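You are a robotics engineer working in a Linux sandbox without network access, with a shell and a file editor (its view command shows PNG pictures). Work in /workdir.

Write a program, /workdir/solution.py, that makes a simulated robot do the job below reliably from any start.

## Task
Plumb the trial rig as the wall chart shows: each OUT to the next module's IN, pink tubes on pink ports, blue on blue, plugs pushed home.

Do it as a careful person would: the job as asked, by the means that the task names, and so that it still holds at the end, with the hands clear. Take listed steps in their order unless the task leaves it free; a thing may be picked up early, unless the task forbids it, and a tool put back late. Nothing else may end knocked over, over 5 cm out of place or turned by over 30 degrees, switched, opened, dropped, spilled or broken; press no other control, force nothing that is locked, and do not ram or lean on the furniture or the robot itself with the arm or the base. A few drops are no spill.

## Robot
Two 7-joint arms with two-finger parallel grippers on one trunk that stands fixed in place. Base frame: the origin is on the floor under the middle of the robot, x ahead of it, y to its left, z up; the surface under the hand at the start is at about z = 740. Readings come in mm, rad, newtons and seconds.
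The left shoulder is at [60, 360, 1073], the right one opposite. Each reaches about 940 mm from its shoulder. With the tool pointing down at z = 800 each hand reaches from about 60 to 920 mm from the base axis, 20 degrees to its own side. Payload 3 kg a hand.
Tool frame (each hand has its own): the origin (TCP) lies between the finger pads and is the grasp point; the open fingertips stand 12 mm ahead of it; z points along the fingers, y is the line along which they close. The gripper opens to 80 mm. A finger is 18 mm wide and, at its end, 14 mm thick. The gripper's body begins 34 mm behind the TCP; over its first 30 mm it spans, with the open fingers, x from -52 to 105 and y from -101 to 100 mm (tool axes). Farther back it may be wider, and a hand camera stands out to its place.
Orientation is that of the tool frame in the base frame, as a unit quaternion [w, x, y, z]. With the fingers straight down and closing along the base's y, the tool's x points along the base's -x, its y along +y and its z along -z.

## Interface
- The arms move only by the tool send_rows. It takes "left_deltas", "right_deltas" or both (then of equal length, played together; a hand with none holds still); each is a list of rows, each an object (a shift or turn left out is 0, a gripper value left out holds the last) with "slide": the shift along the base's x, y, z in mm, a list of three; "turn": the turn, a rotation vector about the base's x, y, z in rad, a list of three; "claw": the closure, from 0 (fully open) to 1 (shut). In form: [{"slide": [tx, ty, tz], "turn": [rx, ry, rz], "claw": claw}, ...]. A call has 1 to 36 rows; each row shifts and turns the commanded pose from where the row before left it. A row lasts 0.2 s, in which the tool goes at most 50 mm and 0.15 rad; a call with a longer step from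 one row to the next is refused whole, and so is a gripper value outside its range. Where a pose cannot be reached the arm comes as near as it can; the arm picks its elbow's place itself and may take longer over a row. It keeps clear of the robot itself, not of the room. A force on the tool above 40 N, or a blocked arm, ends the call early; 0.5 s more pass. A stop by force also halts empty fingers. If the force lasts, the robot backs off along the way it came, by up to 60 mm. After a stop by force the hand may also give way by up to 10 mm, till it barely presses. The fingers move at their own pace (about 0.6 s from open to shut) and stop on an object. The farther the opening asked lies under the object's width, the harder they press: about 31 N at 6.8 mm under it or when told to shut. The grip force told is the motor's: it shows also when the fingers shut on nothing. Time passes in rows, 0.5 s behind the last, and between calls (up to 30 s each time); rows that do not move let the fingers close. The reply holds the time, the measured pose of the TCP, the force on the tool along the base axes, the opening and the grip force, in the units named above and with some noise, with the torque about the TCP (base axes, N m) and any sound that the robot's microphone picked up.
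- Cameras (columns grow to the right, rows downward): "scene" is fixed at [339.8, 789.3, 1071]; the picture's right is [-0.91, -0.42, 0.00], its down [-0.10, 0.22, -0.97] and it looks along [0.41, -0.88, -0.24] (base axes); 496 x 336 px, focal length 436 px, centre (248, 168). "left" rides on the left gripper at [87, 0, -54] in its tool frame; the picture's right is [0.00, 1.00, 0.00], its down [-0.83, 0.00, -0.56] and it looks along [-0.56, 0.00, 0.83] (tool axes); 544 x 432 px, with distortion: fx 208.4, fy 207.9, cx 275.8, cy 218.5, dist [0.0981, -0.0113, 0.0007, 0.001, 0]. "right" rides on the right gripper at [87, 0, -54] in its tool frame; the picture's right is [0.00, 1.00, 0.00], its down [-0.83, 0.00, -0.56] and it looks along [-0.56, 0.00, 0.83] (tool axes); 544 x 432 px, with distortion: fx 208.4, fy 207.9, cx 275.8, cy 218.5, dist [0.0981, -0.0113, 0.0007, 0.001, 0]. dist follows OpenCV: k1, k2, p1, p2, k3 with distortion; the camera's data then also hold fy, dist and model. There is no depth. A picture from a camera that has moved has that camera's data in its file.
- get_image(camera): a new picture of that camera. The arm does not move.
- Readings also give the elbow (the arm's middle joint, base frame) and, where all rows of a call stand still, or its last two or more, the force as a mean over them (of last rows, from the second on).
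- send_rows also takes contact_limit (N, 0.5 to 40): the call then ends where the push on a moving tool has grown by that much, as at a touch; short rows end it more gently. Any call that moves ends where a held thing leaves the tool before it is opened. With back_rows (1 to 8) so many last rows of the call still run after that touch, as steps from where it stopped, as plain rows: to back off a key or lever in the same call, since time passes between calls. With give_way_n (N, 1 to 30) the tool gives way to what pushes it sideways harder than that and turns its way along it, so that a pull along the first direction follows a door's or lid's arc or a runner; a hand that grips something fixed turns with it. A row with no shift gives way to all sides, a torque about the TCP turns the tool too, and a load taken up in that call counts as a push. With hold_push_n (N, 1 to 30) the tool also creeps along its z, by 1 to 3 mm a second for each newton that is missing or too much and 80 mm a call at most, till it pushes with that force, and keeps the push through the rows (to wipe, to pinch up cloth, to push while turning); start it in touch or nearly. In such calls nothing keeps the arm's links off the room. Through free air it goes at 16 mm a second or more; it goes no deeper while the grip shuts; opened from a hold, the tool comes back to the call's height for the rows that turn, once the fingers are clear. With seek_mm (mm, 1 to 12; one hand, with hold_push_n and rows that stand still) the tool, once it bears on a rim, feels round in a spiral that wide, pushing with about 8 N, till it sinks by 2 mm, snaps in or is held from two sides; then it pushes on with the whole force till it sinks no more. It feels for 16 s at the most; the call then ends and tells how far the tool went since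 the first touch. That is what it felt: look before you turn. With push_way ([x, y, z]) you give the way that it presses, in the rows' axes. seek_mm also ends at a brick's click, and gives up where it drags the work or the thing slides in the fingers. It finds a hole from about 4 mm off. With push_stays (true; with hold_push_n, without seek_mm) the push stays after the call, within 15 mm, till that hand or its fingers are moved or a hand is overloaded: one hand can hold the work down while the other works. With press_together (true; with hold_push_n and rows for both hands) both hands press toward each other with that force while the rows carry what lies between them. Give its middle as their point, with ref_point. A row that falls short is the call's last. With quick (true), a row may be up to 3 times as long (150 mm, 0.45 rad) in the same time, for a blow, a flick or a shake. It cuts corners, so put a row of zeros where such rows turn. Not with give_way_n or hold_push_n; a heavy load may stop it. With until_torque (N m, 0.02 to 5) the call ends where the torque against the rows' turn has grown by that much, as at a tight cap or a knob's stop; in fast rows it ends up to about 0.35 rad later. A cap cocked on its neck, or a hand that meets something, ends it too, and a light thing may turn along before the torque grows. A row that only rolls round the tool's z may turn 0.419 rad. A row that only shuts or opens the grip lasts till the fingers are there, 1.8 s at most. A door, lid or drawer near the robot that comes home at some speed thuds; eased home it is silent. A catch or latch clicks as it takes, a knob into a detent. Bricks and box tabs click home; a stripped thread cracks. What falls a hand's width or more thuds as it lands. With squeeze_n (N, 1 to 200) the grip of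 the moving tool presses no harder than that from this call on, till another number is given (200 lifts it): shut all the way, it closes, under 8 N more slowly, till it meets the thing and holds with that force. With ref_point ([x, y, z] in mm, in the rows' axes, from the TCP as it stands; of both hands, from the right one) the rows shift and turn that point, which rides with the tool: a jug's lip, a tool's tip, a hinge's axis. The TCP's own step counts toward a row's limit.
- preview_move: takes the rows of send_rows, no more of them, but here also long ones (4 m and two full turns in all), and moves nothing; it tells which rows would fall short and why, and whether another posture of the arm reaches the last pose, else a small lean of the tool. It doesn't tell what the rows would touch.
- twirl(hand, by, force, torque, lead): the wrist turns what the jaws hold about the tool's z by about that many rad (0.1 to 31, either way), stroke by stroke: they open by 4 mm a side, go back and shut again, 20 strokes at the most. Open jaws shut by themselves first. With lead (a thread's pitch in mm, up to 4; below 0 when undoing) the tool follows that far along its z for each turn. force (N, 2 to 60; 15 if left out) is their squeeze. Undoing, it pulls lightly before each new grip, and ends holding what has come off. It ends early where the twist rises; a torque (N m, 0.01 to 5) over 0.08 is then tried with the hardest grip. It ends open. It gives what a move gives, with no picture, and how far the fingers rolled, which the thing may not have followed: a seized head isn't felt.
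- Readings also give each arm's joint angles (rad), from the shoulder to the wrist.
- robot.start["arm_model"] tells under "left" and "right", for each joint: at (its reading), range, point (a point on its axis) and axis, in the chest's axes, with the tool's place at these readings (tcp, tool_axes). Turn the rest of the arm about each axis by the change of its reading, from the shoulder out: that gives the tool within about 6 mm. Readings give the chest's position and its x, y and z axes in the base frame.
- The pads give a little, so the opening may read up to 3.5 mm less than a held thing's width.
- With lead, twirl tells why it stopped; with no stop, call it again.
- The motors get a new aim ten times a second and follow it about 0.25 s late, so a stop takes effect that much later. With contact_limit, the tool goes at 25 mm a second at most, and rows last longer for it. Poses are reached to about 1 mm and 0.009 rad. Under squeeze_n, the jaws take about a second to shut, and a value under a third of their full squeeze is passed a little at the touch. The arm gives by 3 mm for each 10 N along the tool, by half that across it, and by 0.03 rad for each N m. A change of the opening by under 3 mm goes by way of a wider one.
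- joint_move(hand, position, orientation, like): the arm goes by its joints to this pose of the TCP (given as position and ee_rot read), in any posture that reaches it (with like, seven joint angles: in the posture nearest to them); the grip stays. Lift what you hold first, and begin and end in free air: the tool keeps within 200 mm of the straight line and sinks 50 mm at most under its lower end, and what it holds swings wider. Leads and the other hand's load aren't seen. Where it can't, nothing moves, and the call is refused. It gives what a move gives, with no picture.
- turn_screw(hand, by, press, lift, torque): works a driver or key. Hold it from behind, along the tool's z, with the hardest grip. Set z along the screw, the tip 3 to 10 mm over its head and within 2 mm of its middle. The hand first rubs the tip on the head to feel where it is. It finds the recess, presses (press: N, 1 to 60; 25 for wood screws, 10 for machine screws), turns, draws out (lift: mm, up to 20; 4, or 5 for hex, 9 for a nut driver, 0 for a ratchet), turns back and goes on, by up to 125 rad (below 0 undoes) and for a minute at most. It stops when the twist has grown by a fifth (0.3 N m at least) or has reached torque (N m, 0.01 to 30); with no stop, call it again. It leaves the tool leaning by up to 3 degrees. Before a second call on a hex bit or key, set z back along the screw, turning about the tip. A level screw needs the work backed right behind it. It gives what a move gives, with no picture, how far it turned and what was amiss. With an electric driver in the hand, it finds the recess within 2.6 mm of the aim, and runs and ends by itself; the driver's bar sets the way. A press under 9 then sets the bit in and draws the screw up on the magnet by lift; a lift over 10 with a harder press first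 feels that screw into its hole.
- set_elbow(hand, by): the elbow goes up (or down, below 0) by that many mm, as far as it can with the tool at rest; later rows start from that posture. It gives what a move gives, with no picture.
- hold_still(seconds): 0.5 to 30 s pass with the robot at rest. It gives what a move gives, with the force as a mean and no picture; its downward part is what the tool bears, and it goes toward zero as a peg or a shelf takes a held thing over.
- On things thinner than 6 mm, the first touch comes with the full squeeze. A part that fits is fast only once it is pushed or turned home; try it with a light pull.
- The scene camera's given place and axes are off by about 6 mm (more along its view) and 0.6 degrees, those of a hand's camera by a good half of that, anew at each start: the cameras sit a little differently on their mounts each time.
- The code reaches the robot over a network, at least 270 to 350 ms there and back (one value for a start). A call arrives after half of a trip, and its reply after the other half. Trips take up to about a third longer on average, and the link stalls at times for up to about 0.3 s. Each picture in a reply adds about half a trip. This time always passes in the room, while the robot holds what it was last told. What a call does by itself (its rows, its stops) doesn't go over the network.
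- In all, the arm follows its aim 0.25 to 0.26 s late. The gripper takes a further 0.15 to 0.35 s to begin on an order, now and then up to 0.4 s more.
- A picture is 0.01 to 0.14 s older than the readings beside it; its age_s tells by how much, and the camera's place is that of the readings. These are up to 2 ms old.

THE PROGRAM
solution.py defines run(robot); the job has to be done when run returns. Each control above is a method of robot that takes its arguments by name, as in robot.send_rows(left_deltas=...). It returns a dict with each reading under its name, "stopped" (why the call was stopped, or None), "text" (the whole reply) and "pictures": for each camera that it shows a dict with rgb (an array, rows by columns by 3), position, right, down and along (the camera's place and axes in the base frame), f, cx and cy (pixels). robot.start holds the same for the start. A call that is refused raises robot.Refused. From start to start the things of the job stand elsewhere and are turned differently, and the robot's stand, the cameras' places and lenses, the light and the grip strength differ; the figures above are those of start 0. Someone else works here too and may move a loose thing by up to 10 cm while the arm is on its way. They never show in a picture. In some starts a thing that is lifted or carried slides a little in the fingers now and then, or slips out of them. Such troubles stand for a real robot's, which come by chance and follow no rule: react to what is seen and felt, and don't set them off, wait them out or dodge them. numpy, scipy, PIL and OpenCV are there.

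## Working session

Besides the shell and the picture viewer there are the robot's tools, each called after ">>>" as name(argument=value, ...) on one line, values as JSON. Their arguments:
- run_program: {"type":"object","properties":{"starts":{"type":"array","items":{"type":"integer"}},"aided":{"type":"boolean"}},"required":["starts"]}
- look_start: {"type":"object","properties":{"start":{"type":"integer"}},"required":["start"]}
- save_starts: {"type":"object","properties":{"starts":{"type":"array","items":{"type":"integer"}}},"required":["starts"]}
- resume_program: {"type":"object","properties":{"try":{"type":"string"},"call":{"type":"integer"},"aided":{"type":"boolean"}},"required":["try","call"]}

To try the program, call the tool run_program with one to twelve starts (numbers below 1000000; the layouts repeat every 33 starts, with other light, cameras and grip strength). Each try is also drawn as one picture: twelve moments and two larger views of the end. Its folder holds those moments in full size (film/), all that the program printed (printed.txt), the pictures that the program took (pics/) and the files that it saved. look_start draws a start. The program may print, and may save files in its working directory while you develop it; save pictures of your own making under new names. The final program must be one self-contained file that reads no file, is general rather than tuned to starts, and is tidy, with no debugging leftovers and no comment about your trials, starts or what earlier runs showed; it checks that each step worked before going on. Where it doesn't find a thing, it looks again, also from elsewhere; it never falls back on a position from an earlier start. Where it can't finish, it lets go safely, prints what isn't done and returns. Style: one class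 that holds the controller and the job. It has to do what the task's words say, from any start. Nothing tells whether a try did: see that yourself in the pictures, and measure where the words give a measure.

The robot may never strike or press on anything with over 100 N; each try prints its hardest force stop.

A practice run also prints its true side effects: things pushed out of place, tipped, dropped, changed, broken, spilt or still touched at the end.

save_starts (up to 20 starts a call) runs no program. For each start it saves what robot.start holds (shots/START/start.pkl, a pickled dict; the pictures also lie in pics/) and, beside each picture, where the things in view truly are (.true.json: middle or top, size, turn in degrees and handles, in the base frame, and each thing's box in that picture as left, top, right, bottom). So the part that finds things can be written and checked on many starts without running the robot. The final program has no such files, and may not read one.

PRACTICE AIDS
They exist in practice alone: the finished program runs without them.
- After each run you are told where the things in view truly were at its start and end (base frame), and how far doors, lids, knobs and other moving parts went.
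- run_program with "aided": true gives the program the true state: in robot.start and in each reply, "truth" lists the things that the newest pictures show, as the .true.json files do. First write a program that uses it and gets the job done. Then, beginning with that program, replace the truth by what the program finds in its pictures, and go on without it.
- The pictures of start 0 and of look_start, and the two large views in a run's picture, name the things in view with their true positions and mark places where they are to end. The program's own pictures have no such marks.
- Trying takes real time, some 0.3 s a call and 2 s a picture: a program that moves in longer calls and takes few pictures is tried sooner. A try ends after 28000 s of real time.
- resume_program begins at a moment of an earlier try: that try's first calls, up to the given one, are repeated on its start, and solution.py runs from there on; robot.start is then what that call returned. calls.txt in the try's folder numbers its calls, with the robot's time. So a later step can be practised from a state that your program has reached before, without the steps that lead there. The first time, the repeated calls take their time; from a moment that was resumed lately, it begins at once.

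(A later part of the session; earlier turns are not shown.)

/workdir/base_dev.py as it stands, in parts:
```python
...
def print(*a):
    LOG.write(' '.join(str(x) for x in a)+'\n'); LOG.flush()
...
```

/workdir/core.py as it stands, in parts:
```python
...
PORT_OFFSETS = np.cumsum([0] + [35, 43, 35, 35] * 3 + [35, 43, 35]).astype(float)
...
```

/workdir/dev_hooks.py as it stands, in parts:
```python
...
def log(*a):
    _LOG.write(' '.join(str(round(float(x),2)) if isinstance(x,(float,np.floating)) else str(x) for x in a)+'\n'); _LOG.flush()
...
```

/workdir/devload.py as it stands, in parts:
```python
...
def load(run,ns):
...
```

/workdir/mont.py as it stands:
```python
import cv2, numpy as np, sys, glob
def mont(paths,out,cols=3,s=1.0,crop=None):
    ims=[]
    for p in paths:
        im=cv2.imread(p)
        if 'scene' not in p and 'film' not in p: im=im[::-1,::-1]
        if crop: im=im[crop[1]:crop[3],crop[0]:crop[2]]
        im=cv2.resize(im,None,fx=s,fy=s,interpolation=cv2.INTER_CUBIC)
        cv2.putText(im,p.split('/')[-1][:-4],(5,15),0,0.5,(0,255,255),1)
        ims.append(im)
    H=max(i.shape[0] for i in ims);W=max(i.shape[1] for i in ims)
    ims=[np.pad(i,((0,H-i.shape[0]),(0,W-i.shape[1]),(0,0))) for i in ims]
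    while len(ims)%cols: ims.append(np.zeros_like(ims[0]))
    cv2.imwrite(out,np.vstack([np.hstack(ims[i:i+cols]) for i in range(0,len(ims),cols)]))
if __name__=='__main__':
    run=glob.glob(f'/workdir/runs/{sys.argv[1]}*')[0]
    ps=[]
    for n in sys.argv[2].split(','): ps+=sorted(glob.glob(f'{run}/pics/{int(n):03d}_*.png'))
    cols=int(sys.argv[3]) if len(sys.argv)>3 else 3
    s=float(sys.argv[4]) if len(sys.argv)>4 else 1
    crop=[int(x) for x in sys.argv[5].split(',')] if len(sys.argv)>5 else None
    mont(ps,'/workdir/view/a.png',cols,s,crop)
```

View /workdir/runs/015_start14/film.png

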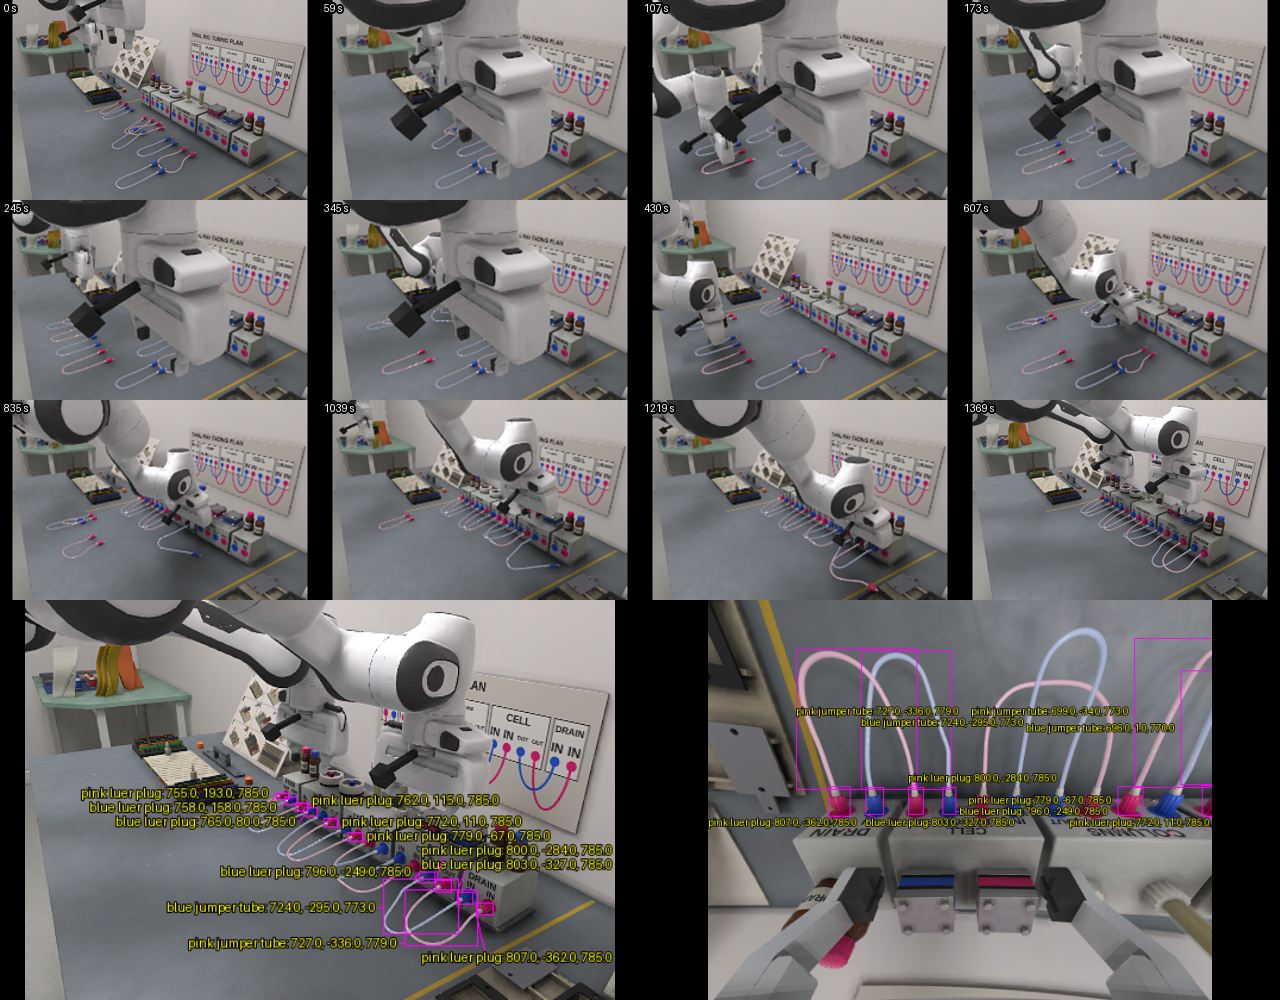

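```bash
cd /workdir && cat > vm.py <<'E'
import sys,glob
from mont import mont
d=glob.glob(f'/workdir/runs/{sys.argv[1]}*')[0]
ps=[f'{d}/v{int(n):03d}.png' for n in sys.argv[2].split(',')]
crop=[int(x) for x in sys.argv[5].split(',')] if len(sys.argv)>5 else None
mont(ps,'/workdir/view/a.png',int(sys.argv[3]) if len(sys.argv)>3 else 3,float(sys.argv[4]) if len(sys.argv)>4 else 1,crop)
E
python3 vm.py 015_start14 444,446,474,481,483,509,511,565,567 3 0.9
```

```text
(no output)
```

View /workdir/view/a.png

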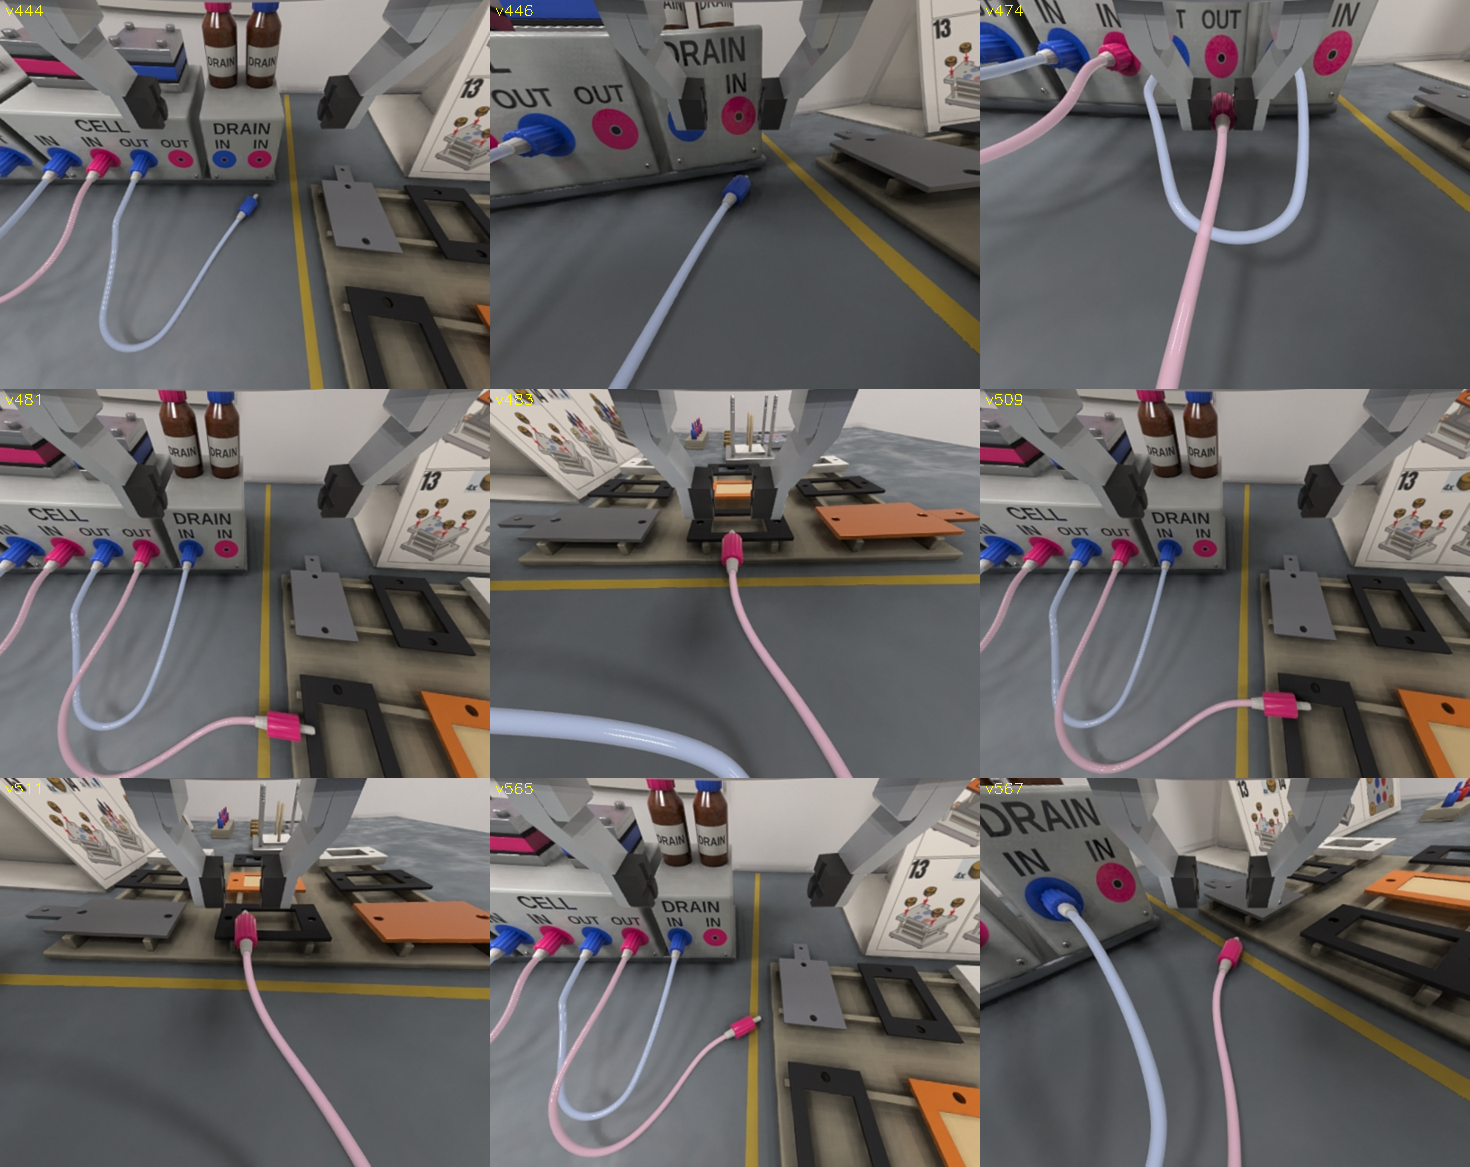

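```bash
cd /workdir && cat > st1.py <<'E'
import glob,re,sys,numpy as np,collections
from core import PORT_OFFSETS as P
D=collections.defaultdict(list)
for d in sorted(sum([glob.glob(f'runs/{r}_start*') for r in sys.argv[1:]],[])):
    first=None;prev=''
    for l in open(d+'/log.txt'):
        if l.startswith('  #'): continue
        if l.startswith('CONNECT'): first=int(l.split()[1])
        m=re.match(r'   plug \(\w+ a(-?\d+) o(-?\d+) h\d+ yaw(-?\d+)',l)
        if m and prev.startswith('  other') and fresh:
            D[first].append((int(m[1])-int(P[first]),int(m[2]),int(m[3]))); fresh=False
        if l.startswith('   insert') and 'snap' in l: fresh=True
        prev=l
for k in sorted(D): print(k,' '.join('%d/%d/%d'%x for x in D[k]))
E
python3 st1.py 014 015
```

```text
0 110/91/-65 108/92/-66 108/90/-64 106/81/-59 109/82/-60 107/80/-59 115/111/-76 108/84/-60 107/80/-59 106/80/-59 99/67/-51 110/88/-63 110/90/-64 107/86/-62 104/78/-58
1 113/92/-65 112/88/-62 107/78/-57 105/76/-57 109/81/-59 102/70/-53 112/88/-64 109/80/-59 110/85/-62 110/79/-58 107/77/-58 110/88/-62 108/80/-58 107/75/-57 112/94/-66
4 107/85/-61 110/92/-65 105/80/-59 107/87/-62 108/84/-61 109/85/-62 113/106/-73 108/88/-63 105/77/-57 108/85/-60 107/85/-62 110/89/-63 103/72/-55 105/77/-57 108/90/-64
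5 112/88/-63 110/80/-59 111/83/-61 106/77/-58 109/84/-61 105/71/-55 106/73/-55 107/75/-57 105/73/-55 109/78/-58 109/82/-61 105/76/-57 96/76/-50 109/94/-66 107/75/-55
8 109/87/-61 108/85/-60 110/93/-63 107/79/-56 112/93/-65 111/93/-65 107/92/-67 108/83/-59 112/91/-64 108/84/-60 105/78/-55 109/88/-61 107/82/-58 109/89/-63
9 110/91/-64 110/90/-64 108/86/-62 107/83/-60 105/79/-58 104/76/-56 108/85/-61 105/82/-60 105/76/-56 107/77/-57 108/89/-66 110/97/-66 106/80/-58 109/87/-62 109/88/-63
12 107/90/-63 107/84/-62 111/113/-78 105/78/-59 104/76/-57 99/62/-50 106/80/-59 102/30/-33 106/80/-58 106/81/-59 104/76/-57 110/94/-66 104/78/-57 88/87/-53 104/79/-58
13 113/95/-68 111/88/-64 117/111/-77 105/77/-58 102/96/-58 114/98/-70 106/75/-56 135/139/-96 158/129/-93 173/140/-96 105/77/-62 113/97/-69 106/77/-57 106/72/-55 115/104/-72 114/100/-70 106/78/-58 110/88/-63
```

```bash
cd /workdir && awk '/CONNECT 8/{f=1} f' runs/015_start11/log.txt | cut -c1-220 | grep -vE 'img' | head -24; echo ...;  awk '/CONNECT 12/{f=1} f' runs/015_start11/log.txt | grep -vE '^  #' | cut -c1-200| head -24; echo; awk '/CONNECT 5/{f=1} /CONNECT 9/{f=0} f' runs/015_start13/log.txt | grep -vE '^  #' | cut -c1-200
```

```text
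CONNECT 8 11
  #337 t759 l [686.9, 217.8, 965.1] F[0.4, 0.2, -0.3] g79.5 r [635.4, -109.1, 961.2] F[-0.7, -1.1, 0.0] g79.8
  #340 t763 l [456.4, 255.4, 960.3] F[0.3, 0.2, -1.2] g79.5 r [405.9, -70.2, 957.3] F[-1.1, 0.0, -0.8] g79.8
  survey [('p', 2, 506, 331), ('p', 2, 356, 363), ('b', 2, 167, 397)]
  #343 t770 r [431.4, -500.7, 1020.8] F[1.1, -0.3, 0.6] g79.8
  #344 t774 l [463.5, 44.8, 797.8] F[0.4, -0.2, 0.2] g18.5
   plug (pink a317 o287 h6 yaw12 p-0 m0.90)  tilt/roll [-13.1   0. ] gap 18.5
  #346 t776 l [464.4, 45.3, 771.5] F[-0.1, 0.2, -0.8] g18.5
  #347 t780 l [465.3, 45.5, 754.0] F[-0.1, 0.2, 0.8] g18.5
   touch [-0.6  0.6  0. ]
  #348 t781 l [465.3, 45.5, 754.0] F[-0.5, 0.2, 0.3] g11.2
   gap 11.2
  #349 t784 l [465.8, 46.2, 999.8] F[0.4, -0.5, 0.2] g11.2
  #350 t787 l [650.2, -74.5, 988.4] F[0.3, -0.8, -0.3] g11.2
  #351 t792 l [688.4, 31.7, 819.1] F[-0.8, 0.5, -0.4] g11.2
  #352 t793 l [684.2, 34.1, 782.9] F[-0.8, 0.5, -0.7] g11.2
   held [-5.3 -0.   8.9] -> [-4.9  0.4  8.2] pitch -0.54 0.36 0.95 []
  #354 t796 l [720.2, 28.0, 795.5] F[1.0, 0.0, -0.5] g11.2
  #355 t797 l [729.4, 26.7, 795.5] F[-0.8, -0.3, 0.3] g11.2
  #356 t805 l [742.2, 22.3, 794.7] F[0.0, 0.2, -0.3] g11.2 the left tool went since the first touch: [8.2, -3.1, -1.2] heard: snap stopped in row 6 (left hand): it sank and bears again, or is held from two sides; the com
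   insert 8 [ 8.6 -2.   1.1] heard: snap
  #357 t807 l [742.2, 22.3, 794.7] F[1.0, 1.4, -1.2] g18.9
  #358 t809 l [708.0, 26.7, 889.3] F[-0.2, 0.3, -0.4] g18.9
  #359 t813 l [430.5, 500.6, 1020.5] F[0.2, 0.5, 0.4] g18.9
...
CONNECT 12 14
  survey [('p', 2, 505, 331), ('b', 2, 167, 397), ('p', 1, 305, 106)]
  park 2.16 [629.1  62.5 752.2] -> [400.  10.] -1.0
   ridge 2.13 1.0
   touch [0.1 0.6 0.2]
   gap 10.3
TROUBLE 12 14 the fingers did not get a proper hold
  survey [('p', 2, 505, 331), ('b', 2, 167, 397), ('p', 1, 304, 110)]
  park 2.26 [612.2  24.8 752.2] -> [400.  10.] 1.0
   ridge 2.48 1.0
   touch [0.3 0.4 0.5]
   gap 2.6
  survey [('p', 2, 506, 331), ('p', 2, 356, 318), ('b', 2, 167, 397)]
  park 0.01 [398.7 186.  752.2] -> [400. 100.] 1.0
   ridge 2.5 0.0
   touch [-0.5  0.7  0.2]
   gap 2.9
  survey [('p', 2, 358, 320), ('p', 2, 505, 331), ('b', 2, 275, 377)]
   plug (blue a235 o301 h6 yaw14 p-0 m0.90)  tilt/roll [-13.1   0. ] gap 18.5
   touch [-0.3  0.7  0.1]
   gap 11.3
   held [-5.2 -0.   8.9] -> [-4.5  0.7  9.9] pitch 0.05 -1.65 0.91 []
   insert 12 [ 9.5 -2.   0.1] heard: snap
  other ['(blue a548 o77 h6 yaw-58 p-0 m0.98)']

CONNECT 5 7
  survey [('b', 2, 628, 214), ('p', 2, 541, 133), ('p', 2, 410, 370), ('b', 2, 413, 177), ('p', 2, 363, 188)]
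  park 0.14 [590.2 -60.5 752.4] -> [400.  10.] -1.0
   ridge 2.94 0.5
   touch [-0.5  0.3 -0. ]
   gap 8.8
TROUBLE 5 7 the fingers did not get a proper hold
  survey [('b', 2, 629, 214), ('p', 2, 541, 133), ('p', 2, 411, 370), ('b', 2, 413, 176), ('p', 2, 363, 188)]
  park 0.47 [605.2 -58.2 752.4] -> [400.  10.] -1.0
   ridge 2.96 -1.0
   touch [-0.7  0.4 -0.1]
   gap 2.1
  survey [('b', 2, 628, 214), ('p', 2, 541, 133), ('p', 2, 411, 369), ('b', 2, 380, 168), ('p', 2, 317, 407)]
  park 0.39 [ 588.8 -127.   752.4] -> [400. 120.] 1.0
   ridge 2.06 0.5
   touch [-1.2  0.5 -0.1]
   gap 2.8
  survey [('b', 2, 628, 214), ('p', 2, 540, 133), ('p', 2, 411, 370), ('p', 2, 317, 407), ('b', 2, 206, 417)]
   plug (pink a273 o338 h6 yaw15 p-0 m0.88) err [-0.2 -0.1  0.6] -0 tilt/roll [-13.1   0. ] gap 18.5
   touch [ 0.4 -1.5 -0.1]
   gap 10.7
TROUBLE 5 7 the jumper slipped in the fingers
  survey [('b', 2, 628, 214), ('p', 2, 540, 133), ('p', 2, 410, 370), ('p', 2, 298, 409), ('b', 2, 206, 418)]
   plug (pink a277 o330 h6 yaw-1 p-0 m0.86) err [0.1 0.1 0.6] 0 tilt/roll [-13.1   0. ] gap 18.5
   touch [ 0.5 -1.   0.1]
   gap 10.7
   held [-3.7  0.   8.7] -> [-3.3  0.4  8.1] pitch 0.08 0.51 0.95 ['true [-4.   0.3  8.7] tilt 90']
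   insert 5 [ 8.4 -2.1 -1. ] heard: snap
  other ['(pink a289 o73 h6 yaw-56 p0 m0.95)']
   plug (pink a289 o73 h6 yaw-55 p-0 m0.92) err [ 0.4 -0.1  0.6] 1 tilt/roll [-13.    5.1] gap 22.9
   touch [-0.9  0.8 -0.1]
   gap 10.9
   held [-5.3  0.  11. ] -> [-5.8 -0.1  9.2] pitch -0.06 1.79 0.93 ['true [-7.5 -0.4 11.1] tilt 91']
   insert 7 [ 6.5 -1.8 -0.7] heard: snap
```

```bash
cd /workdir && for s in 7 9 11 13 14; do echo == $s; grep -B4 -A2 -iE 'above 40|over 40|force on' runs/015_start$s/log.txt | cut -c1-220 | head -16; done
```

```text
== 7
  #94 t206 l [462.4, 113.9, 793.7] F[0.3, -0.1, -0.3] g18.5
  #95 img left
   plug (blue a150 o320 h6 yaw1 p-0 m0.87) err [-0.3  0.1  1.1] -1 tilt/roll [-13.1   0. ] gap 18.5
  #96 t208 l [462.9, 114.3, 769.0] F[-0.2, -0.3, -0.2] g18.5
  #97 t211 l [463.2, 113.6, 754.1] F[-0.9, 0.3, 1.6] g18.5 stopped in row 9 (left hand): the force on the tool changed by as much as was asked; the c
   touch [ 0.  -0.4 -0.5]
  #98 t213 l [463.2, 113.6, 754.1] F[-0.2, 0.6, -0.6] g11.1
--
  #111 t244 l [706.6, 122.2, 795.6] F[0.3, -0.7, 1.1] g22.5
  #112 img left
   plug (blue a143 o80 h6 yaw-58 p-0 m0.90) err [-0.2  1.2  1.1] 1 tilt/roll [-13.    5.1] gap 22.02
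  #113 t246 l [705.4, 122.6, 770.3] F[0.1, -0.2, 0.2] g22.5
  #114 t249 l [704.7, 122.0, 756.0] F[-0.1, 0.8, 0.2] g22.5 stopped in row 9 (left hand): the force on the tool changed by as much as was asked; the c
   touch [-0.3 -0.6 -0.7]
  #115 t251 l [704.7, 122.0, 756.0] F[0.7, -0.8, 0.6] g10.7
--
== 9
  #40 t89 l [607.7, 202.6, 794.4] F[0.1, 0.1, 0.9] g17.2
  #41 img left
   ridge 2.84 1.0
  #42 t91 l [609.1, 203.2, 766.9] F[0.1, 1.0, 0.0] g17.2
  #43 t94 l [609.0, 204.6, 752.3] F[0.4, 1.4, 0.4] g17.2 stopped in row 9 (left hand): the force on the tool changed by as much as was asked; the c
   touch [ 0.   0.6 -0.5]
  #44 t96 l [609.0, 204.6, 752.3] F[0.0, -0.3, 0.4] g2.3
--
  #74 t170 l [663.5, 146.8, 795.5] F[0.1, 0.4, -0.3] g22.9
  #75 img left
   plug (pink a104 o78 h6 yaw-58 p-0 m0.91) err [-0.  -0.1  1. ] 0 tilt/roll [-13.1   0. ] gap 22.9
  #76 t172 l [664.5, 143.4, 770.9] F[-0.6, -0.3, 0.0] g22.9
  #77 t174 l [660.1, 144.4, 756.4] F[-1.2, 0.3, 0.3] g22.9 stopped in row 9 (left hand): the force on the tool changed by as much as was asked; the c
   touch [-1.6  0.6 -0.2]
  #78 t176 l [660.1, 144.4, 756.4] F[0.1, 0.7, 1.1] g10.8
--
== 11
  #23 t48 l [601.4, 258.7, 792.5] F[-0.3, 0.0, 0.6] g16.5
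  #24 img left
   ridge 2.7 0.0
  #25 t51 l [600.2, 256.7, 765.9] F[-0.4, -0.9, -0.3] g16.5
  #26 t54 l [599.3, 255.9, 752.3] F[-0.5, -0.7, 0.1] g16.5 stopped in row 9 (left hand): the force on the tool changed by as much as was asked; the c
   touch [ 0.  -0.2  0.1]
  #27 t56 l [599.3, 255.9, 752.3] F[0.7, -0.2, 0.8] g2.5
--
  #40 t92 l [611.7, 328.8, 793.5] F[-1.5, -0.3, 1.0] g18.8
  #41 img left
   plug (pink a15 o190 h6 yaw-3 p-0 m0.89) err [0.5 0.  0.4] -1 tilt/roll [-13.1   0. ] gap 18.5
  #42 t94 l [610.8, 329.9, 768.3] F[-0.4, 0.3, 0.6] g18.8
  #43 t97 l [610.1, 330.1, 754.0] F[-0.3, 1.0, -0.1] g18.8 stopped in row 9 (left hand): the force on the tool changed by as much as was asked; the c
   touch [-0.1  0.7  0. ]
  #44 t99 l [610.1, 330.2, 754.0] F[0.4, 0.2, -0.1] g11.1
--
== 13
  #23 t47 l [556.5, 141.4, 792.8] F[-0.1, 0.3, -0.1] g17.1
  #24 img left
   ridge 2.58 -1.0
  #25 t50 l [555.9, 139.5, 766.6] F[-0.6, -0.2, 0.4] g17.1
  #26 t53 l [557.8, 139.7, 752.3] F[0.0, -0.7, -0.3] g17.1 stopped in row 9 (left hand): the force on the tool changed by as much as was asked; the c
   touch [ 0.5  0.2 -0.1]
  #27 t54 l [557.8, 139.7, 752.3] F[-0.5, -0.2, -0.1] g2.1
--
  #40 t88 l [574.8, 220.9, 793.7] F[0.9, 1.0, -1.2] g18.5
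  #41 img left
   plug (pink a65 o252 h6 yaw16 p-0 m0.90) err [0.5 0.3 0.6] -1 tilt/roll [-13.1  -0. ] gap 18.5
  #42 t90 l [575.0, 221.4, 767.7] F[-0.7, -0.3, -0.8] g18.5
  #43 t93 l [573.2, 221.8, 754.1] F[0.2, 0.2, 0.1] g18.5 stopped in row 9 (left hand): the force on the tool changed by as much as was asked; the c
   touch [-0.8 -0.2 -0.1]
  #44 t94 l [573.2, 221.9, 754.1] F[0.5, 0.4, 0.6] g10.9
--
== 14
  #40 t90 l [641.7, 48.0, 792.3] F[-0.7, -1.2, 0.4] g17.0
  #41 img left
   ridge 3.2 0.0
  #42 t92 l [641.4, 45.8, 767.7] F[-0.1, 0.7, -0.7] g17.0
  #43 t95 l [640.9, 45.6, 752.3] F[-0.4, 0.1, 0.1] g17.0 stopped in row 9 (left hand): the force on the tool changed by as much as was asked; the c
   touch [ 0.4  0.5 -0.3]
  #44 t97 l [640.8, 45.6, 752.3] F[0.5, 0.1, -0.1] g1.8
--
   ridge 2.43 0.0
  #59 t134 l [662.5, 25.0, 766.8] F[-0.2, 0.3, -0.7] g17.0
  #60 t137 l [664.9, 24.0, 752.3] F[0.1, 0.1, 1.0] g17.0
   touch [ 0.5 -0.2 -0.3]
  #61 t138 l [664.3, 23.1, 752.8] F[0.2, -0.8, -0.5] g10.2 stops so far: 1, the hardest at 40 N stopped in row 1 (left hand): the force on the tool passed its limit at 40 N (the readings
   gap 10.2
  #62 t140 l [664.7, 24.3, 752.4] F[-0.2, -0.3, 0.0] g20.1 stops so far: 1, the hardest at 40 N
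--
```

```bash
cd /workdir && for s in 7 9 11 13 14; do echo == $s; grep -B5 -A1 'passed its limit' runs/015_start$s/log.txt | cut -c1-130 ; done; grep -h 'out of reach' runs/015_start11/log.txt | head -3 | cut -c1-400
```

```text
== 7
  #186 img left
   plug (pink a136 o323 h6 yaw18 p-0 m0.91) err [0.  1.  1.1] 0 tilt/roll [-13.1   0. ] gap 18.5
  #187 t401 l [461.5, 125.9, 767.9] F[-0.2, 0.3, 0.5] g18.7
  #188 t404 l [462.0, 126.1, 754.0] F[0.7, 0.1, 0.3] g18.7 stopped in row 9 (left hand): the force on the tool changed by as much 
   touch [ 1.2  0.  -0.6]
  #189 t405 l [461.8, 126.0, 753.9] F[-0.1, 0.0, 0.0] g11.0 stops so far: 1, the hardest at 40 N stopped in row 1 (left hand): the
   gap 11.0
== 9
  #313 t708 l [431.5, 500.3, 1020.0] F[-0.5, 0.4, -0.8] g79.7
  #314 t711 r [654.4, -275.2, 793.9] F[0.1, 0.0, -0.4] g18.2
  #315 img right
   plug (blue a518 o117 h6 yaw1 p-0 m0.91)  tilt/roll [-13.1   0. ] gap 18.5
  #316 t714 r [652.5, -276.3, 767.9] F[0.5, 0.4, -0.2] g18.2
  #317 t717 r [651.7, -276.3, 754.1] F[-0.3, 1.3, 0.2] g18.2 stops so far: 1, the hardest at 40 N stopped in row 9 (right hand): t
   touch [ 0.2  0.2 -0.5]
== 11
  #462 img left
   ridge 2.13 1.0
  #463 t1055 l [629.7, 62.9, 766.0] F[0.0, -0.1, 0.4] g16.1
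  #464 t1058 l [629.2, 63.1, 752.4] F[-0.4, 0.3, 1.9] g16.7
   touch [0.1 0.6 0.2]
  #465 t1059 l [629.1, 63.5, 752.7] F[1.6, 0.0, 0.0] g10.3 stops so far: 1, the hardest at 40 N stopped in row 1 (left hand): the 
   gap 10.3
== 13
  #186 img right
   ridge 2.94 0.5
  #187 t416 r [588.7, -59.1, 765.7] F[0.1, 1.2, -0.1] g17.2
  #188 t418 r [589.7, -60.2, 752.4] F[-0.9, -0.3, 2.4] g17.2
   touch [-0.5  0.3 -0. ]
  #189 t420 r [589.3, -60.6, 752.4] F[0.0, -0.8, -1.1] g8.8 stops so far: 1, the hardest at 40 N stopped in row 1 (right hand): th
   gap 8.8
--
  #377 t829 l [433.4, 496.3, 1018.8] F[-0.2, 0.6, 0.0] g80.0 stops so far: 1, the hardest at 40 N
  #378 t832 r [505.5, -312.6, 793.3] F[-0.3, 0.5, 0.7] g17.5 stops so far: 1, the hardest at 40 N
  #379 img right
   ridge 2.78 0.5
  #380 t835 r [504.8, -313.6, 766.9] F[0.9, -0.3, -1.1] g17.5 stops so far: 1, the hardest at 40 N
  #381 t837 r [505.9, -314.1, 752.3] F[-0.4, 0.2, 1.1] g17.5 stops so far: 2, the hardest at 40 N stopped in row 9 (right hand): t
   touch [ 0.7  0.1 -0.1]
== 14
  #58 img left
   ridge 2.43 0.0
  #59 t134 l [662.5, 25.0, 766.8] F[-0.2, 0.3, -0.7] g17.0
  #60 t137 l [664.9, 24.0, 752.3] F[0.1, 0.1, 1.0] g17.0
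   touch [ 0.5 -0.2 -0.3]
  #61 t138 l [664.3, 23.1, 752.8] F[0.2, -0.8, -0.5] g10.2 stops so far: 1, the hardest at 40 N stopped in row 1 (left hand): the 
   gap 10.2
  #362 t821 r [661.8, -67.0, 872.8] F[0.3, 0.0, 0.4] g19.7 right hand out of reach, approached as far as the arm can: row 9 (row 9: joint 1, 7 at its
TROUBLE 8 11 the right hand did not arrive (out of reach)
  #367 t830 r [660.3, -65.5, 871.8] F[-0.1, 0.3, 0.3] g20.4 right hand out of reach, approached as far as the arm can: row 9 (row 9: joint 1, 7 at its
```

```bash
cd /workdir && awk '/CONNECT 8/{f=1} f' runs/015_start11/log.txt | cut -c1-260 | sed -n 28,42p
```

```text
  #357 t807 l [742.2, 22.3, 794.7] F[1.0, 1.4, -1.2] g18.9
  #358 t809 l [708.0, 26.7, 889.3] F[-0.2, 0.3, -0.4] g18.9
  #359 t813 l [430.5, 500.6, 1020.5] F[0.2, 0.5, 0.4] g18.9
  #360 t817 r [695.2, -64.9, 871.5] F[0.1, 0.9, 0.1] g79.8
  #361 img right
  other ['(pink a403 o90 h6 yaw-65 p-0 m0.96)']
  #362 t821 r [661.8, -67.0, 872.8] F[0.3, 0.0, 0.4] g19.7 right hand out of reach, approached as far as the arm can: row 9 (row 9: joint 1, 7 at its
TROUBLE 8 11 the right hand did not arrive (out of reach)
  #363 t822 r [661.7, -66.9, 872.9] F[0.2, 0.8, 0.7] g19.7
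  #364 t823 r [662.0, -65.9, 898.1] F[-0.5, 0.1, 0.1] g19.7
  #365 t826 r [694.5, -64.8, 870.1] F[0.5, 0.6, 0.1] g80.1
  #366 img right
  other ['(pink a403 o91 h6 yaw-66 p-0 m0.96)']
  #367 t830 r [660.3, -65.5, 871.8] F[-0.1, 0.3, 0.3] g20.4 right hand out of reach, approached as far as the arm can: row 9 (row 9: joint 1, 7 at its
TROUBLE 8 11 the right hand did not arrive (out of reach)
```

```bash
cd /workdir && grep -B9 -A6 'slipped in' runs/015_start13/log.txt | cut -c1-250; echo; grep -B14 -A3 'insert 6 \[5.3' runs/015_start14/log.txt | cut -c1-250
```

```text
  #234 t520 l [445.6, 34.1, 794.7] F[-0.9, -0.6, 0.9] g18.7 stops so far: 1, the hardest at 40 N
  #235 img left
   plug (pink a273 o338 h6 yaw15 p-0 m0.88) err [-0.2 -0.1  0.6] -0 tilt/roll [-13.1   0. ] gap 18.5
  #236 t523 l [444.9, 35.9, 768.1] F[0.1, -0.5, -0.2] g18.7 stops so far: 1, the hardest at 40 N
  #237 t526 l [445.7, 36.1, 754.1] F[-0.5, 0.3, 0.2] g18.7 stops so far: 1, the hardest at 40 N stopped in row 9 (left hand): the force on the tool changed by as much as was asked; the c
   touch [ 0.4 -1.5 -0.1]
  #238 t527 l [445.7, 36.1, 754.2] F[-0.4, 0.1, 0.8] g10.7 stops so far: 1, the hardest at 40 N
   gap 10.7
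  #239 t530 l [445.0, 36.2, 978.7] F[-0.5, -0.4, -0.1] g0.0 heard: thud stops so far: 1, the hardest at 40 N stopped in row 12 (left hand): the held thing left the tool; the commanded pose is now the
TROUBLE 5 7 the jumper slipped in the fingers
  #240 t532 l [445.2, 36.0, 978.2] F[-0.3, -0.7, -1.1] g18.9 stops so far: 1, the hardest at 40 N
  #241 t533 l [446.6, 36.2, 1002.2] F[0.7, -0.5, -0.1] g18.9 stops so far: 1, the hardest at 40 N
  #242 t536 l [717.5, 142.7, 961.4] F[-1.3, -0.1, 0.0] g80.0 r [644.7, -177.3, 961.0] F[0.2, -0.3, -0.2] g80.0 stops so far: 1, the hardest at 40 N
  #243 img left
  #244 img right
  #245 t540 l [489.1, 191.9, 956.8] F[0.4, 0.1, 0.4] g80.0 r [416.6, -127.6, 957.5] F[-0.5, -0.7, 0.2] g80.0 stops so far: 1, the hardest at 40 N

  #216 img right
   plug (blue a256 o88 h6 yaw-63 p-0 m0.92) err [-0.2  0.2  0.8] -0 tilt/roll [-13.    5.1] gap 20.26
  #217 t500 r [693.4, -62.7, 776.9] F[-0.1, 0.0, 0.3] g19.7 stops so far: 1, the hardest at 40 N
  #218 t504 r [694.9, -64.3, 757.7] F[-0.6, -0.1, 0.2] g19.7 stops so far: 1, the hardest at 40 N
   touch [-1.3  0.8  1.4]
  #219 t505 r [694.9, -64.3, 757.8] F[-0.2, -0.2, 0.7] g10.5 stops so far: 1, the hardest at 40 N
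   gap 10.5
  #220 t508 r [694.3, -64.9, 799.1] F[-0.2, 0.0, 0.2] g10.5 stops so far: 1, the hardest at 40 N
  #221 t510 r [707.5, -36.1, 785.4] F[-0.2, -1.3, 0.1] g10.5 stops so far: 1, the hardest at 40 N
  #222 img right
   held [-5.3  0.  12.6] -> [-5.5 -0.4 12.2] pitch -0.05 -0.31 0.88 ['true [-5.7  0.1 13.1] tilt 90']
  #223 t513 r [743.1, -32.4, 802.9] F[-0.2, -0.5, -0.2] g10.5 stops so far: 1, the hardest at 40 N
  #224 t514 r [752.4, -32.6, 802.4] F[0.0, -0.4, 0.0] g10.5 stops so far: 1, the hardest at 40 N
  #225 t525 r [765.2, -32.2, 806.6] F[-0.6, -0.3, -0.3] g10.5 the right tool went since the first touch: [6.4, -0.3, 3.6] stops so far: 1, the hardest at 40 N stopped in row 6 (right hand): it sank and bears again, or is held from two sides; the com
   insert 6 [5.3 1.8 8.5] 
  #226 t527 r [750.5, -33.5, 806.2] F[0.4, 0.3, 0.1] g10.5 stops so far: 1, the hardest at 40 N
  #227 t529 r [711.6, -38.1, 778.8] F[0.0, 0.2, 0.3] g10.5 stops so far: 1, the hardest at 40 N
  #228 img right
```

```bash
cd /workdir && cat > st2.py <<'E'
import glob,re,sys,numpy as np
np.set_printoptions(precision=1,suppress=True,linewidth=200)
f=lambda s:np.array([float(x) for x in s.split()])
R=[]
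for d in sorted(sum([glob.glob(f'runs/{r}_start*') for r in sys.argv[1:]],[])):
    rows=[];prev=None;acted=None
    for l in open(d+'/log.txt'):
        m=re.match(r"   held \[(.*?)\] -> \[(.*?)\] pitch (\S+) (\S+) (\S+) \[(?:'true \[(.*?)\] tilt (\d+))?",l)
        if m:
            e,g=f(m[1]),f(m[2]);t=f(m[6]) if m[6] else np.full(3,np.nan);tt=float(m[7])-90 if m[7] else np.nan
            rows.append([*e,*(g-e),float(m[4]),float(m[5]),*(t-e),tt])
            if np.linalg.norm(g-e)>1.6 or abs(float(m[4]))>6 or float(m[5])<0.82 or np.linalg.norm(t-e)>2.6: print(d[-8:],l.strip())
    R+=rows
R=np.array(R);print(len(R));print('mean',np.nanmean(R,0));print('sd',np.nanstd(R,0))
ok=~np.isnan(R[:,8]);print('meas-true',(R[ok,3:6]-R[ok,8:11]).mean(0),(R[ok,3:6]-R[ok,8:11]).std(0),np.median(R[ok,6]-R[ok,11]),np.percentile(np.abs(R[ok,6]-R[ok,11]),[50,90,99]))
E
python3 st2.py 015
```

```text
_start10 held [-4.5  0.  11. ] -> [-4.3  0.5  9.4] pitch 0.25 3.44 0.96 ['true [-3.3  0.2 10.3] tilt 91']
_start11 held [-4.4  0.   8.8] -> [-3.6  0.4  9. ] pitch -0.14 1.92 0.96 ['true [-1.   0.2  7.9] tilt 90']
_start11 held [-3.9 -0.   8.6] -> [-3.3  1.   9.6] pitch 0.15 -0.72 0.92 ['true [-1.8  1.3 10. ] tilt 90']
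_start12 held [-4.5  0.  11. ] -> [-4.8  0.4  8.8] pitch -0.37 2.94 0.96 ['true [-5.7  0.2 10.2] tilt 91']
_start12 held [-4.7 -0.   8.5] -> [-4.   0.3  9.5] pitch 0.02 -8.21 0.91 []
_start13 held [-5.3  0.  11. ] -> [-5.8 -0.1  9.2] pitch -0.06 1.79 0.93 ['true [-7.5 -0.4 11.1] tilt 91']
_start14 held [-5.3  0.  12.6] -> [-4.5 -0.  16.5] pitch -0.06 -16.84 0.73 ['true [-3.6 -0.6 17.1] tilt 70']
_start14 held [-5.3  0.  12.6] -> [-3.8  0.  16.4] pitch -0.18 -20.69 0.71 ['true [ 2.1 -0.  19.6] tilt 27']
_start14 held [-1.8  0.  11.6] -> [-2.   0.1 11.9] pitch -0.23 -1.19 0.8 ['true [-3.4 -0.1 13.7] tilt 89']
5_start5 held [-3.9 -0.  11.4] -> [-4.3  0.5  9.9] pitch -0.0 1.48 0.94 ['true [-7.2 -0.4 11.1] tilt 91']
5_start5 held [-6.2  0.  12. ] -> [-5.9  0.2 12.6] pitch 0.02 -7.46 0.95 ['true [-6.5 -0.2 13.2] tilt 80']
5_start5 held [-5.2 -0.   9.6] -> [-5.1  0.8  8.2] pitch -0.11 5.45 0.95 []
5_start8 held [-5.6  0.  11.1] -> [-6.   0.9  9.7] pitch -0.16 1.19 0.92 ['true [-7.4 -0.2 11. ] tilt 91']
5_start8 held [-4.7 -0.   8.7] -> [-4.6  0.8  7.3] pitch 0.11 1.07 0.95 []
202
mean [-4.4  0.   9.4  0.1  0.3 -0.4  0.3  0.9 -0.  -0.   0.5 -0.3]
sd [0.6 0.  1.2 0.3 0.4 0.7 2.6 0.  1.2 0.4 0.9 6. ]
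meas-true [ 0.2  0.3 -0.9] [0.9 0.5 0.7] 0.74 [1.2 2.4 3.2]
```

```bash
cd /workdir && cat > st3.py <<'E'
import glob,re,sys,numpy as np
for d in sorted(sum([glob.glob(f'runs/{r}_start*') for r in sys.argv[1:]],[])):
    prev=None;acts=[]
    for l in open(d+'/log.txt'):
        if l.startswith('  park'): acts.append('park')
        if l.startswith('CONNECT'): acts.append('conn'+l.split()[1])
        if l.startswith('  survey'):
            cur=eval(l[9:])
            if prev is not None:
                gone=[t for t in prev if not any(t[0]==u[0] and np.hypot(t[2]-u[2],t[3]-u[3])<8 for u in cur)]
                new=[t for t in cur if not any(t[0]==u[0] and np.hypot(t[2]-u[2],t[3]-u[3])<8 for u in prev)]
                exp=(1,1) if 'park' in acts else (1,0) if acts else (0,0)
                if (len(gone),len(new))!=exp: print(d[-8:],acts,gone,new)
            prev=cur;acts=[]
E
python3 st3.py 014 015
python3 - <<'E'
import pickle,numpy as np
np.set_printoptions(precision=2,suppress=True,linewidth=200)
s=pickle.load(open('/workdir/shots/0/start.pkl','rb'))
for h in ('left','right'):
    m=s['arm_model'][h]
    print(h,[(np.round(j['range'],2).tolist()) for j in (m['joints'] if 'joints' in m else m)])
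for n in (361,366):
    st=pickle.load(open(f'/workdir/runs/015_start11/v{n}.pkl','rb'))[2]['reading'];print(st['right_joint angles'],st['right_elbow'])
E
```

```text
4_start0 ['park'] [('p', 2, 67, 161), ('p', 2, 41, 184)] [('p', 2, 280, 392), ('p', 2, 32, 189)]
4_start2 ['park'] [('b', 2, 101, 127)] []
4_start2 [] [] [('b', 2, 118, 354)]
4_start2 ['conn1'] [('p', 2, 201, 360), ('b', 2, 119, 354)] []
4_start2 [] [] [('b', 2, 119, 354)]
4_start2 ['conn5'] [('b', 2, 413, 180), ('b', 2, 119, 354)] []
4_start2 [] [] [('b', 2, 119, 353)]
4_start2 ['park'] [('p', 2, 214, 358), ('b', 2, 119, 354)] [('p', 2, 300, 365)]
4_start2 [] [] [('b', 1, 118, 356)]
4_start2 ['park'] [('p', 2, 503, 225), ('b', 1, 119, 356)] [('p', 2, 212, 360)]
4_start2 [] [] [('b', 2, 119, 353)]
4_start2 ['park'] [('b', 2, 303, 362), ('b', 2, 119, 354)] []
4_start2 [] [] [('b', 2, 119, 353), ('b', 2, 32, 349)]
4_start2 ['conn12'] [('p', 2, 213, 359), ('b', 2, 118, 353)] []
4_start2 [] [] [('b', 1, 119, 357)]
4_start2 ['park'] [('b', 1, 286, 352)] []
4_start2 [] [] [('b', 2, 195, 339)]
_start11 ['conn12'] [('p', 2, 356, 363)] [('p', 1, 305, 106)]
_start11 ['park'] [] []
_start13 ['park'] [] []
_start13 ['park'] [('b', 2, 413, 176), ('p', 2, 363, 188)] [('b', 2, 380, 168), ('p', 2, 317, 407)]
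_start13 [] [('p', 2, 317, 407)] [('p', 2, 298, 409)]
_start14 ['park'] [('p', 2, 200, 141), ('p', 2, 160, 142), ('b', 2, 221, 227)] [('p', 2, 260, 402), ('p', 2, 184, 140), ('b', 2, 186, 224)]
_start14 ['park'] [] []
_start14 ['park'] [('p', 2, 184, 140), ('b', 2, 186, 224)] [('p', 2, -24, 322), ('b', 2, -40, 372)]
_start14 ['park'] [('p', 2, -24, 323), ('b', 2, -39, 372)] [('p', 2, -25, 337), ('b', 2, 160, 375)]Traceback (most recent call last):
  File "<stdin>", line 6, in <module>
TypeError: string indices must be integers, not 'str'
```

```bash
cd /workdir && python3 - <<'E'
import pickle,numpy as np
np.set_printoptions(precision=2,suppress=True,linewidth=200)
s=pickle.load(open('/workdir/shots/0/start.pkl','rb'))
print(s['arm_model']['right'])
for n in (361,366):
    st=pickle.load(open(f'/workdir/runs/015_start11/v{n}.pkl','rb'))[2]['reading'];print(st['right_joint angles'],st['right_elbow'])
import glob
for h in('left','right'):
    J=[]
    for f in glob.glob('runs/015_start*/v*.pkl'):
        r=pickle.load(open(f,'rb'))[2]['reading'];J.append(r[h+'_joint angles'])
    J=np.array(J);print(h,J.min(0),J.max(0))
E
sed -n 358,364p runs/015_start11/calls.txt | cut -c1-300
```

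```text
{'at': [0.09564, -0.19164, 0.06248, 2.13401, 0.01274, 1.19887, 0.15237], 'range': [[-2.86234, 2.86234], [-1.72788, 1.72788], [-2.86234, 2.86234], [0.10472, 3.03687], [-2.86234, 2.86234], [-0.57596, 3.12414], [-3.64774, 2.07694]], 'point': [[60.0, -360.0, 0.0], [60.0, -360.0, 0.0], [0.1, -365.7, 310.2], [80.1, -352.9, 325.9], [463.1, -293.0, 263.2], [463.1, -293.0, 263.2], [550.1, -279.6, 156.1]], 'axis': [[0.0, 0.0, 1.0], [-0.0955, 0.9954, 0.0], [-0.1895, -0.0182, 0.9817], [-0.1564, 0.9876, -0.0119], [0.9208, 0.1415, -0.3635], [-0.1519, 0.9884, 0.0], [-0.0001, 0.0, -1.0]], 'slides': [False, False, False, False, False, False, False], 'tcp': [550.1, -279.6, 56.1], 'tool_axes': [[-1.0, 0.0, 0.0001], [0.0, 1.0, 0.0], [-0.0001, 0.0, -1.0]]}
[2.829, -1.005, -2.143, 1.559, -0.972, 1.082, 1.107] [357.1, -385.5, 1203.2]
[2.793, -1.061, -2.072, 1.553, -1.047, 1.127, 1.122] [361.7, -393.8, 1188.8]
left [-0.56 -0.56 -0.79  0.9  -1.06 -0.08 -1.19] [0.98 1.01 0.59 2.83 0.4  1.32 1.63]
right [-0.43 -1.42 -2.23  1.13 -1.15 -0.07 -0.43] [2.83 1.04 0.63 2.79 0.87 1.68 1.85]
358 809.0 s send_rows
359 813.1 s send_rows
360 816.9 s send_rows
361 817.3 s get_image
362 820.9 s send_rows
363 822.1 s send_rows
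364 823.4 s send_rows
```

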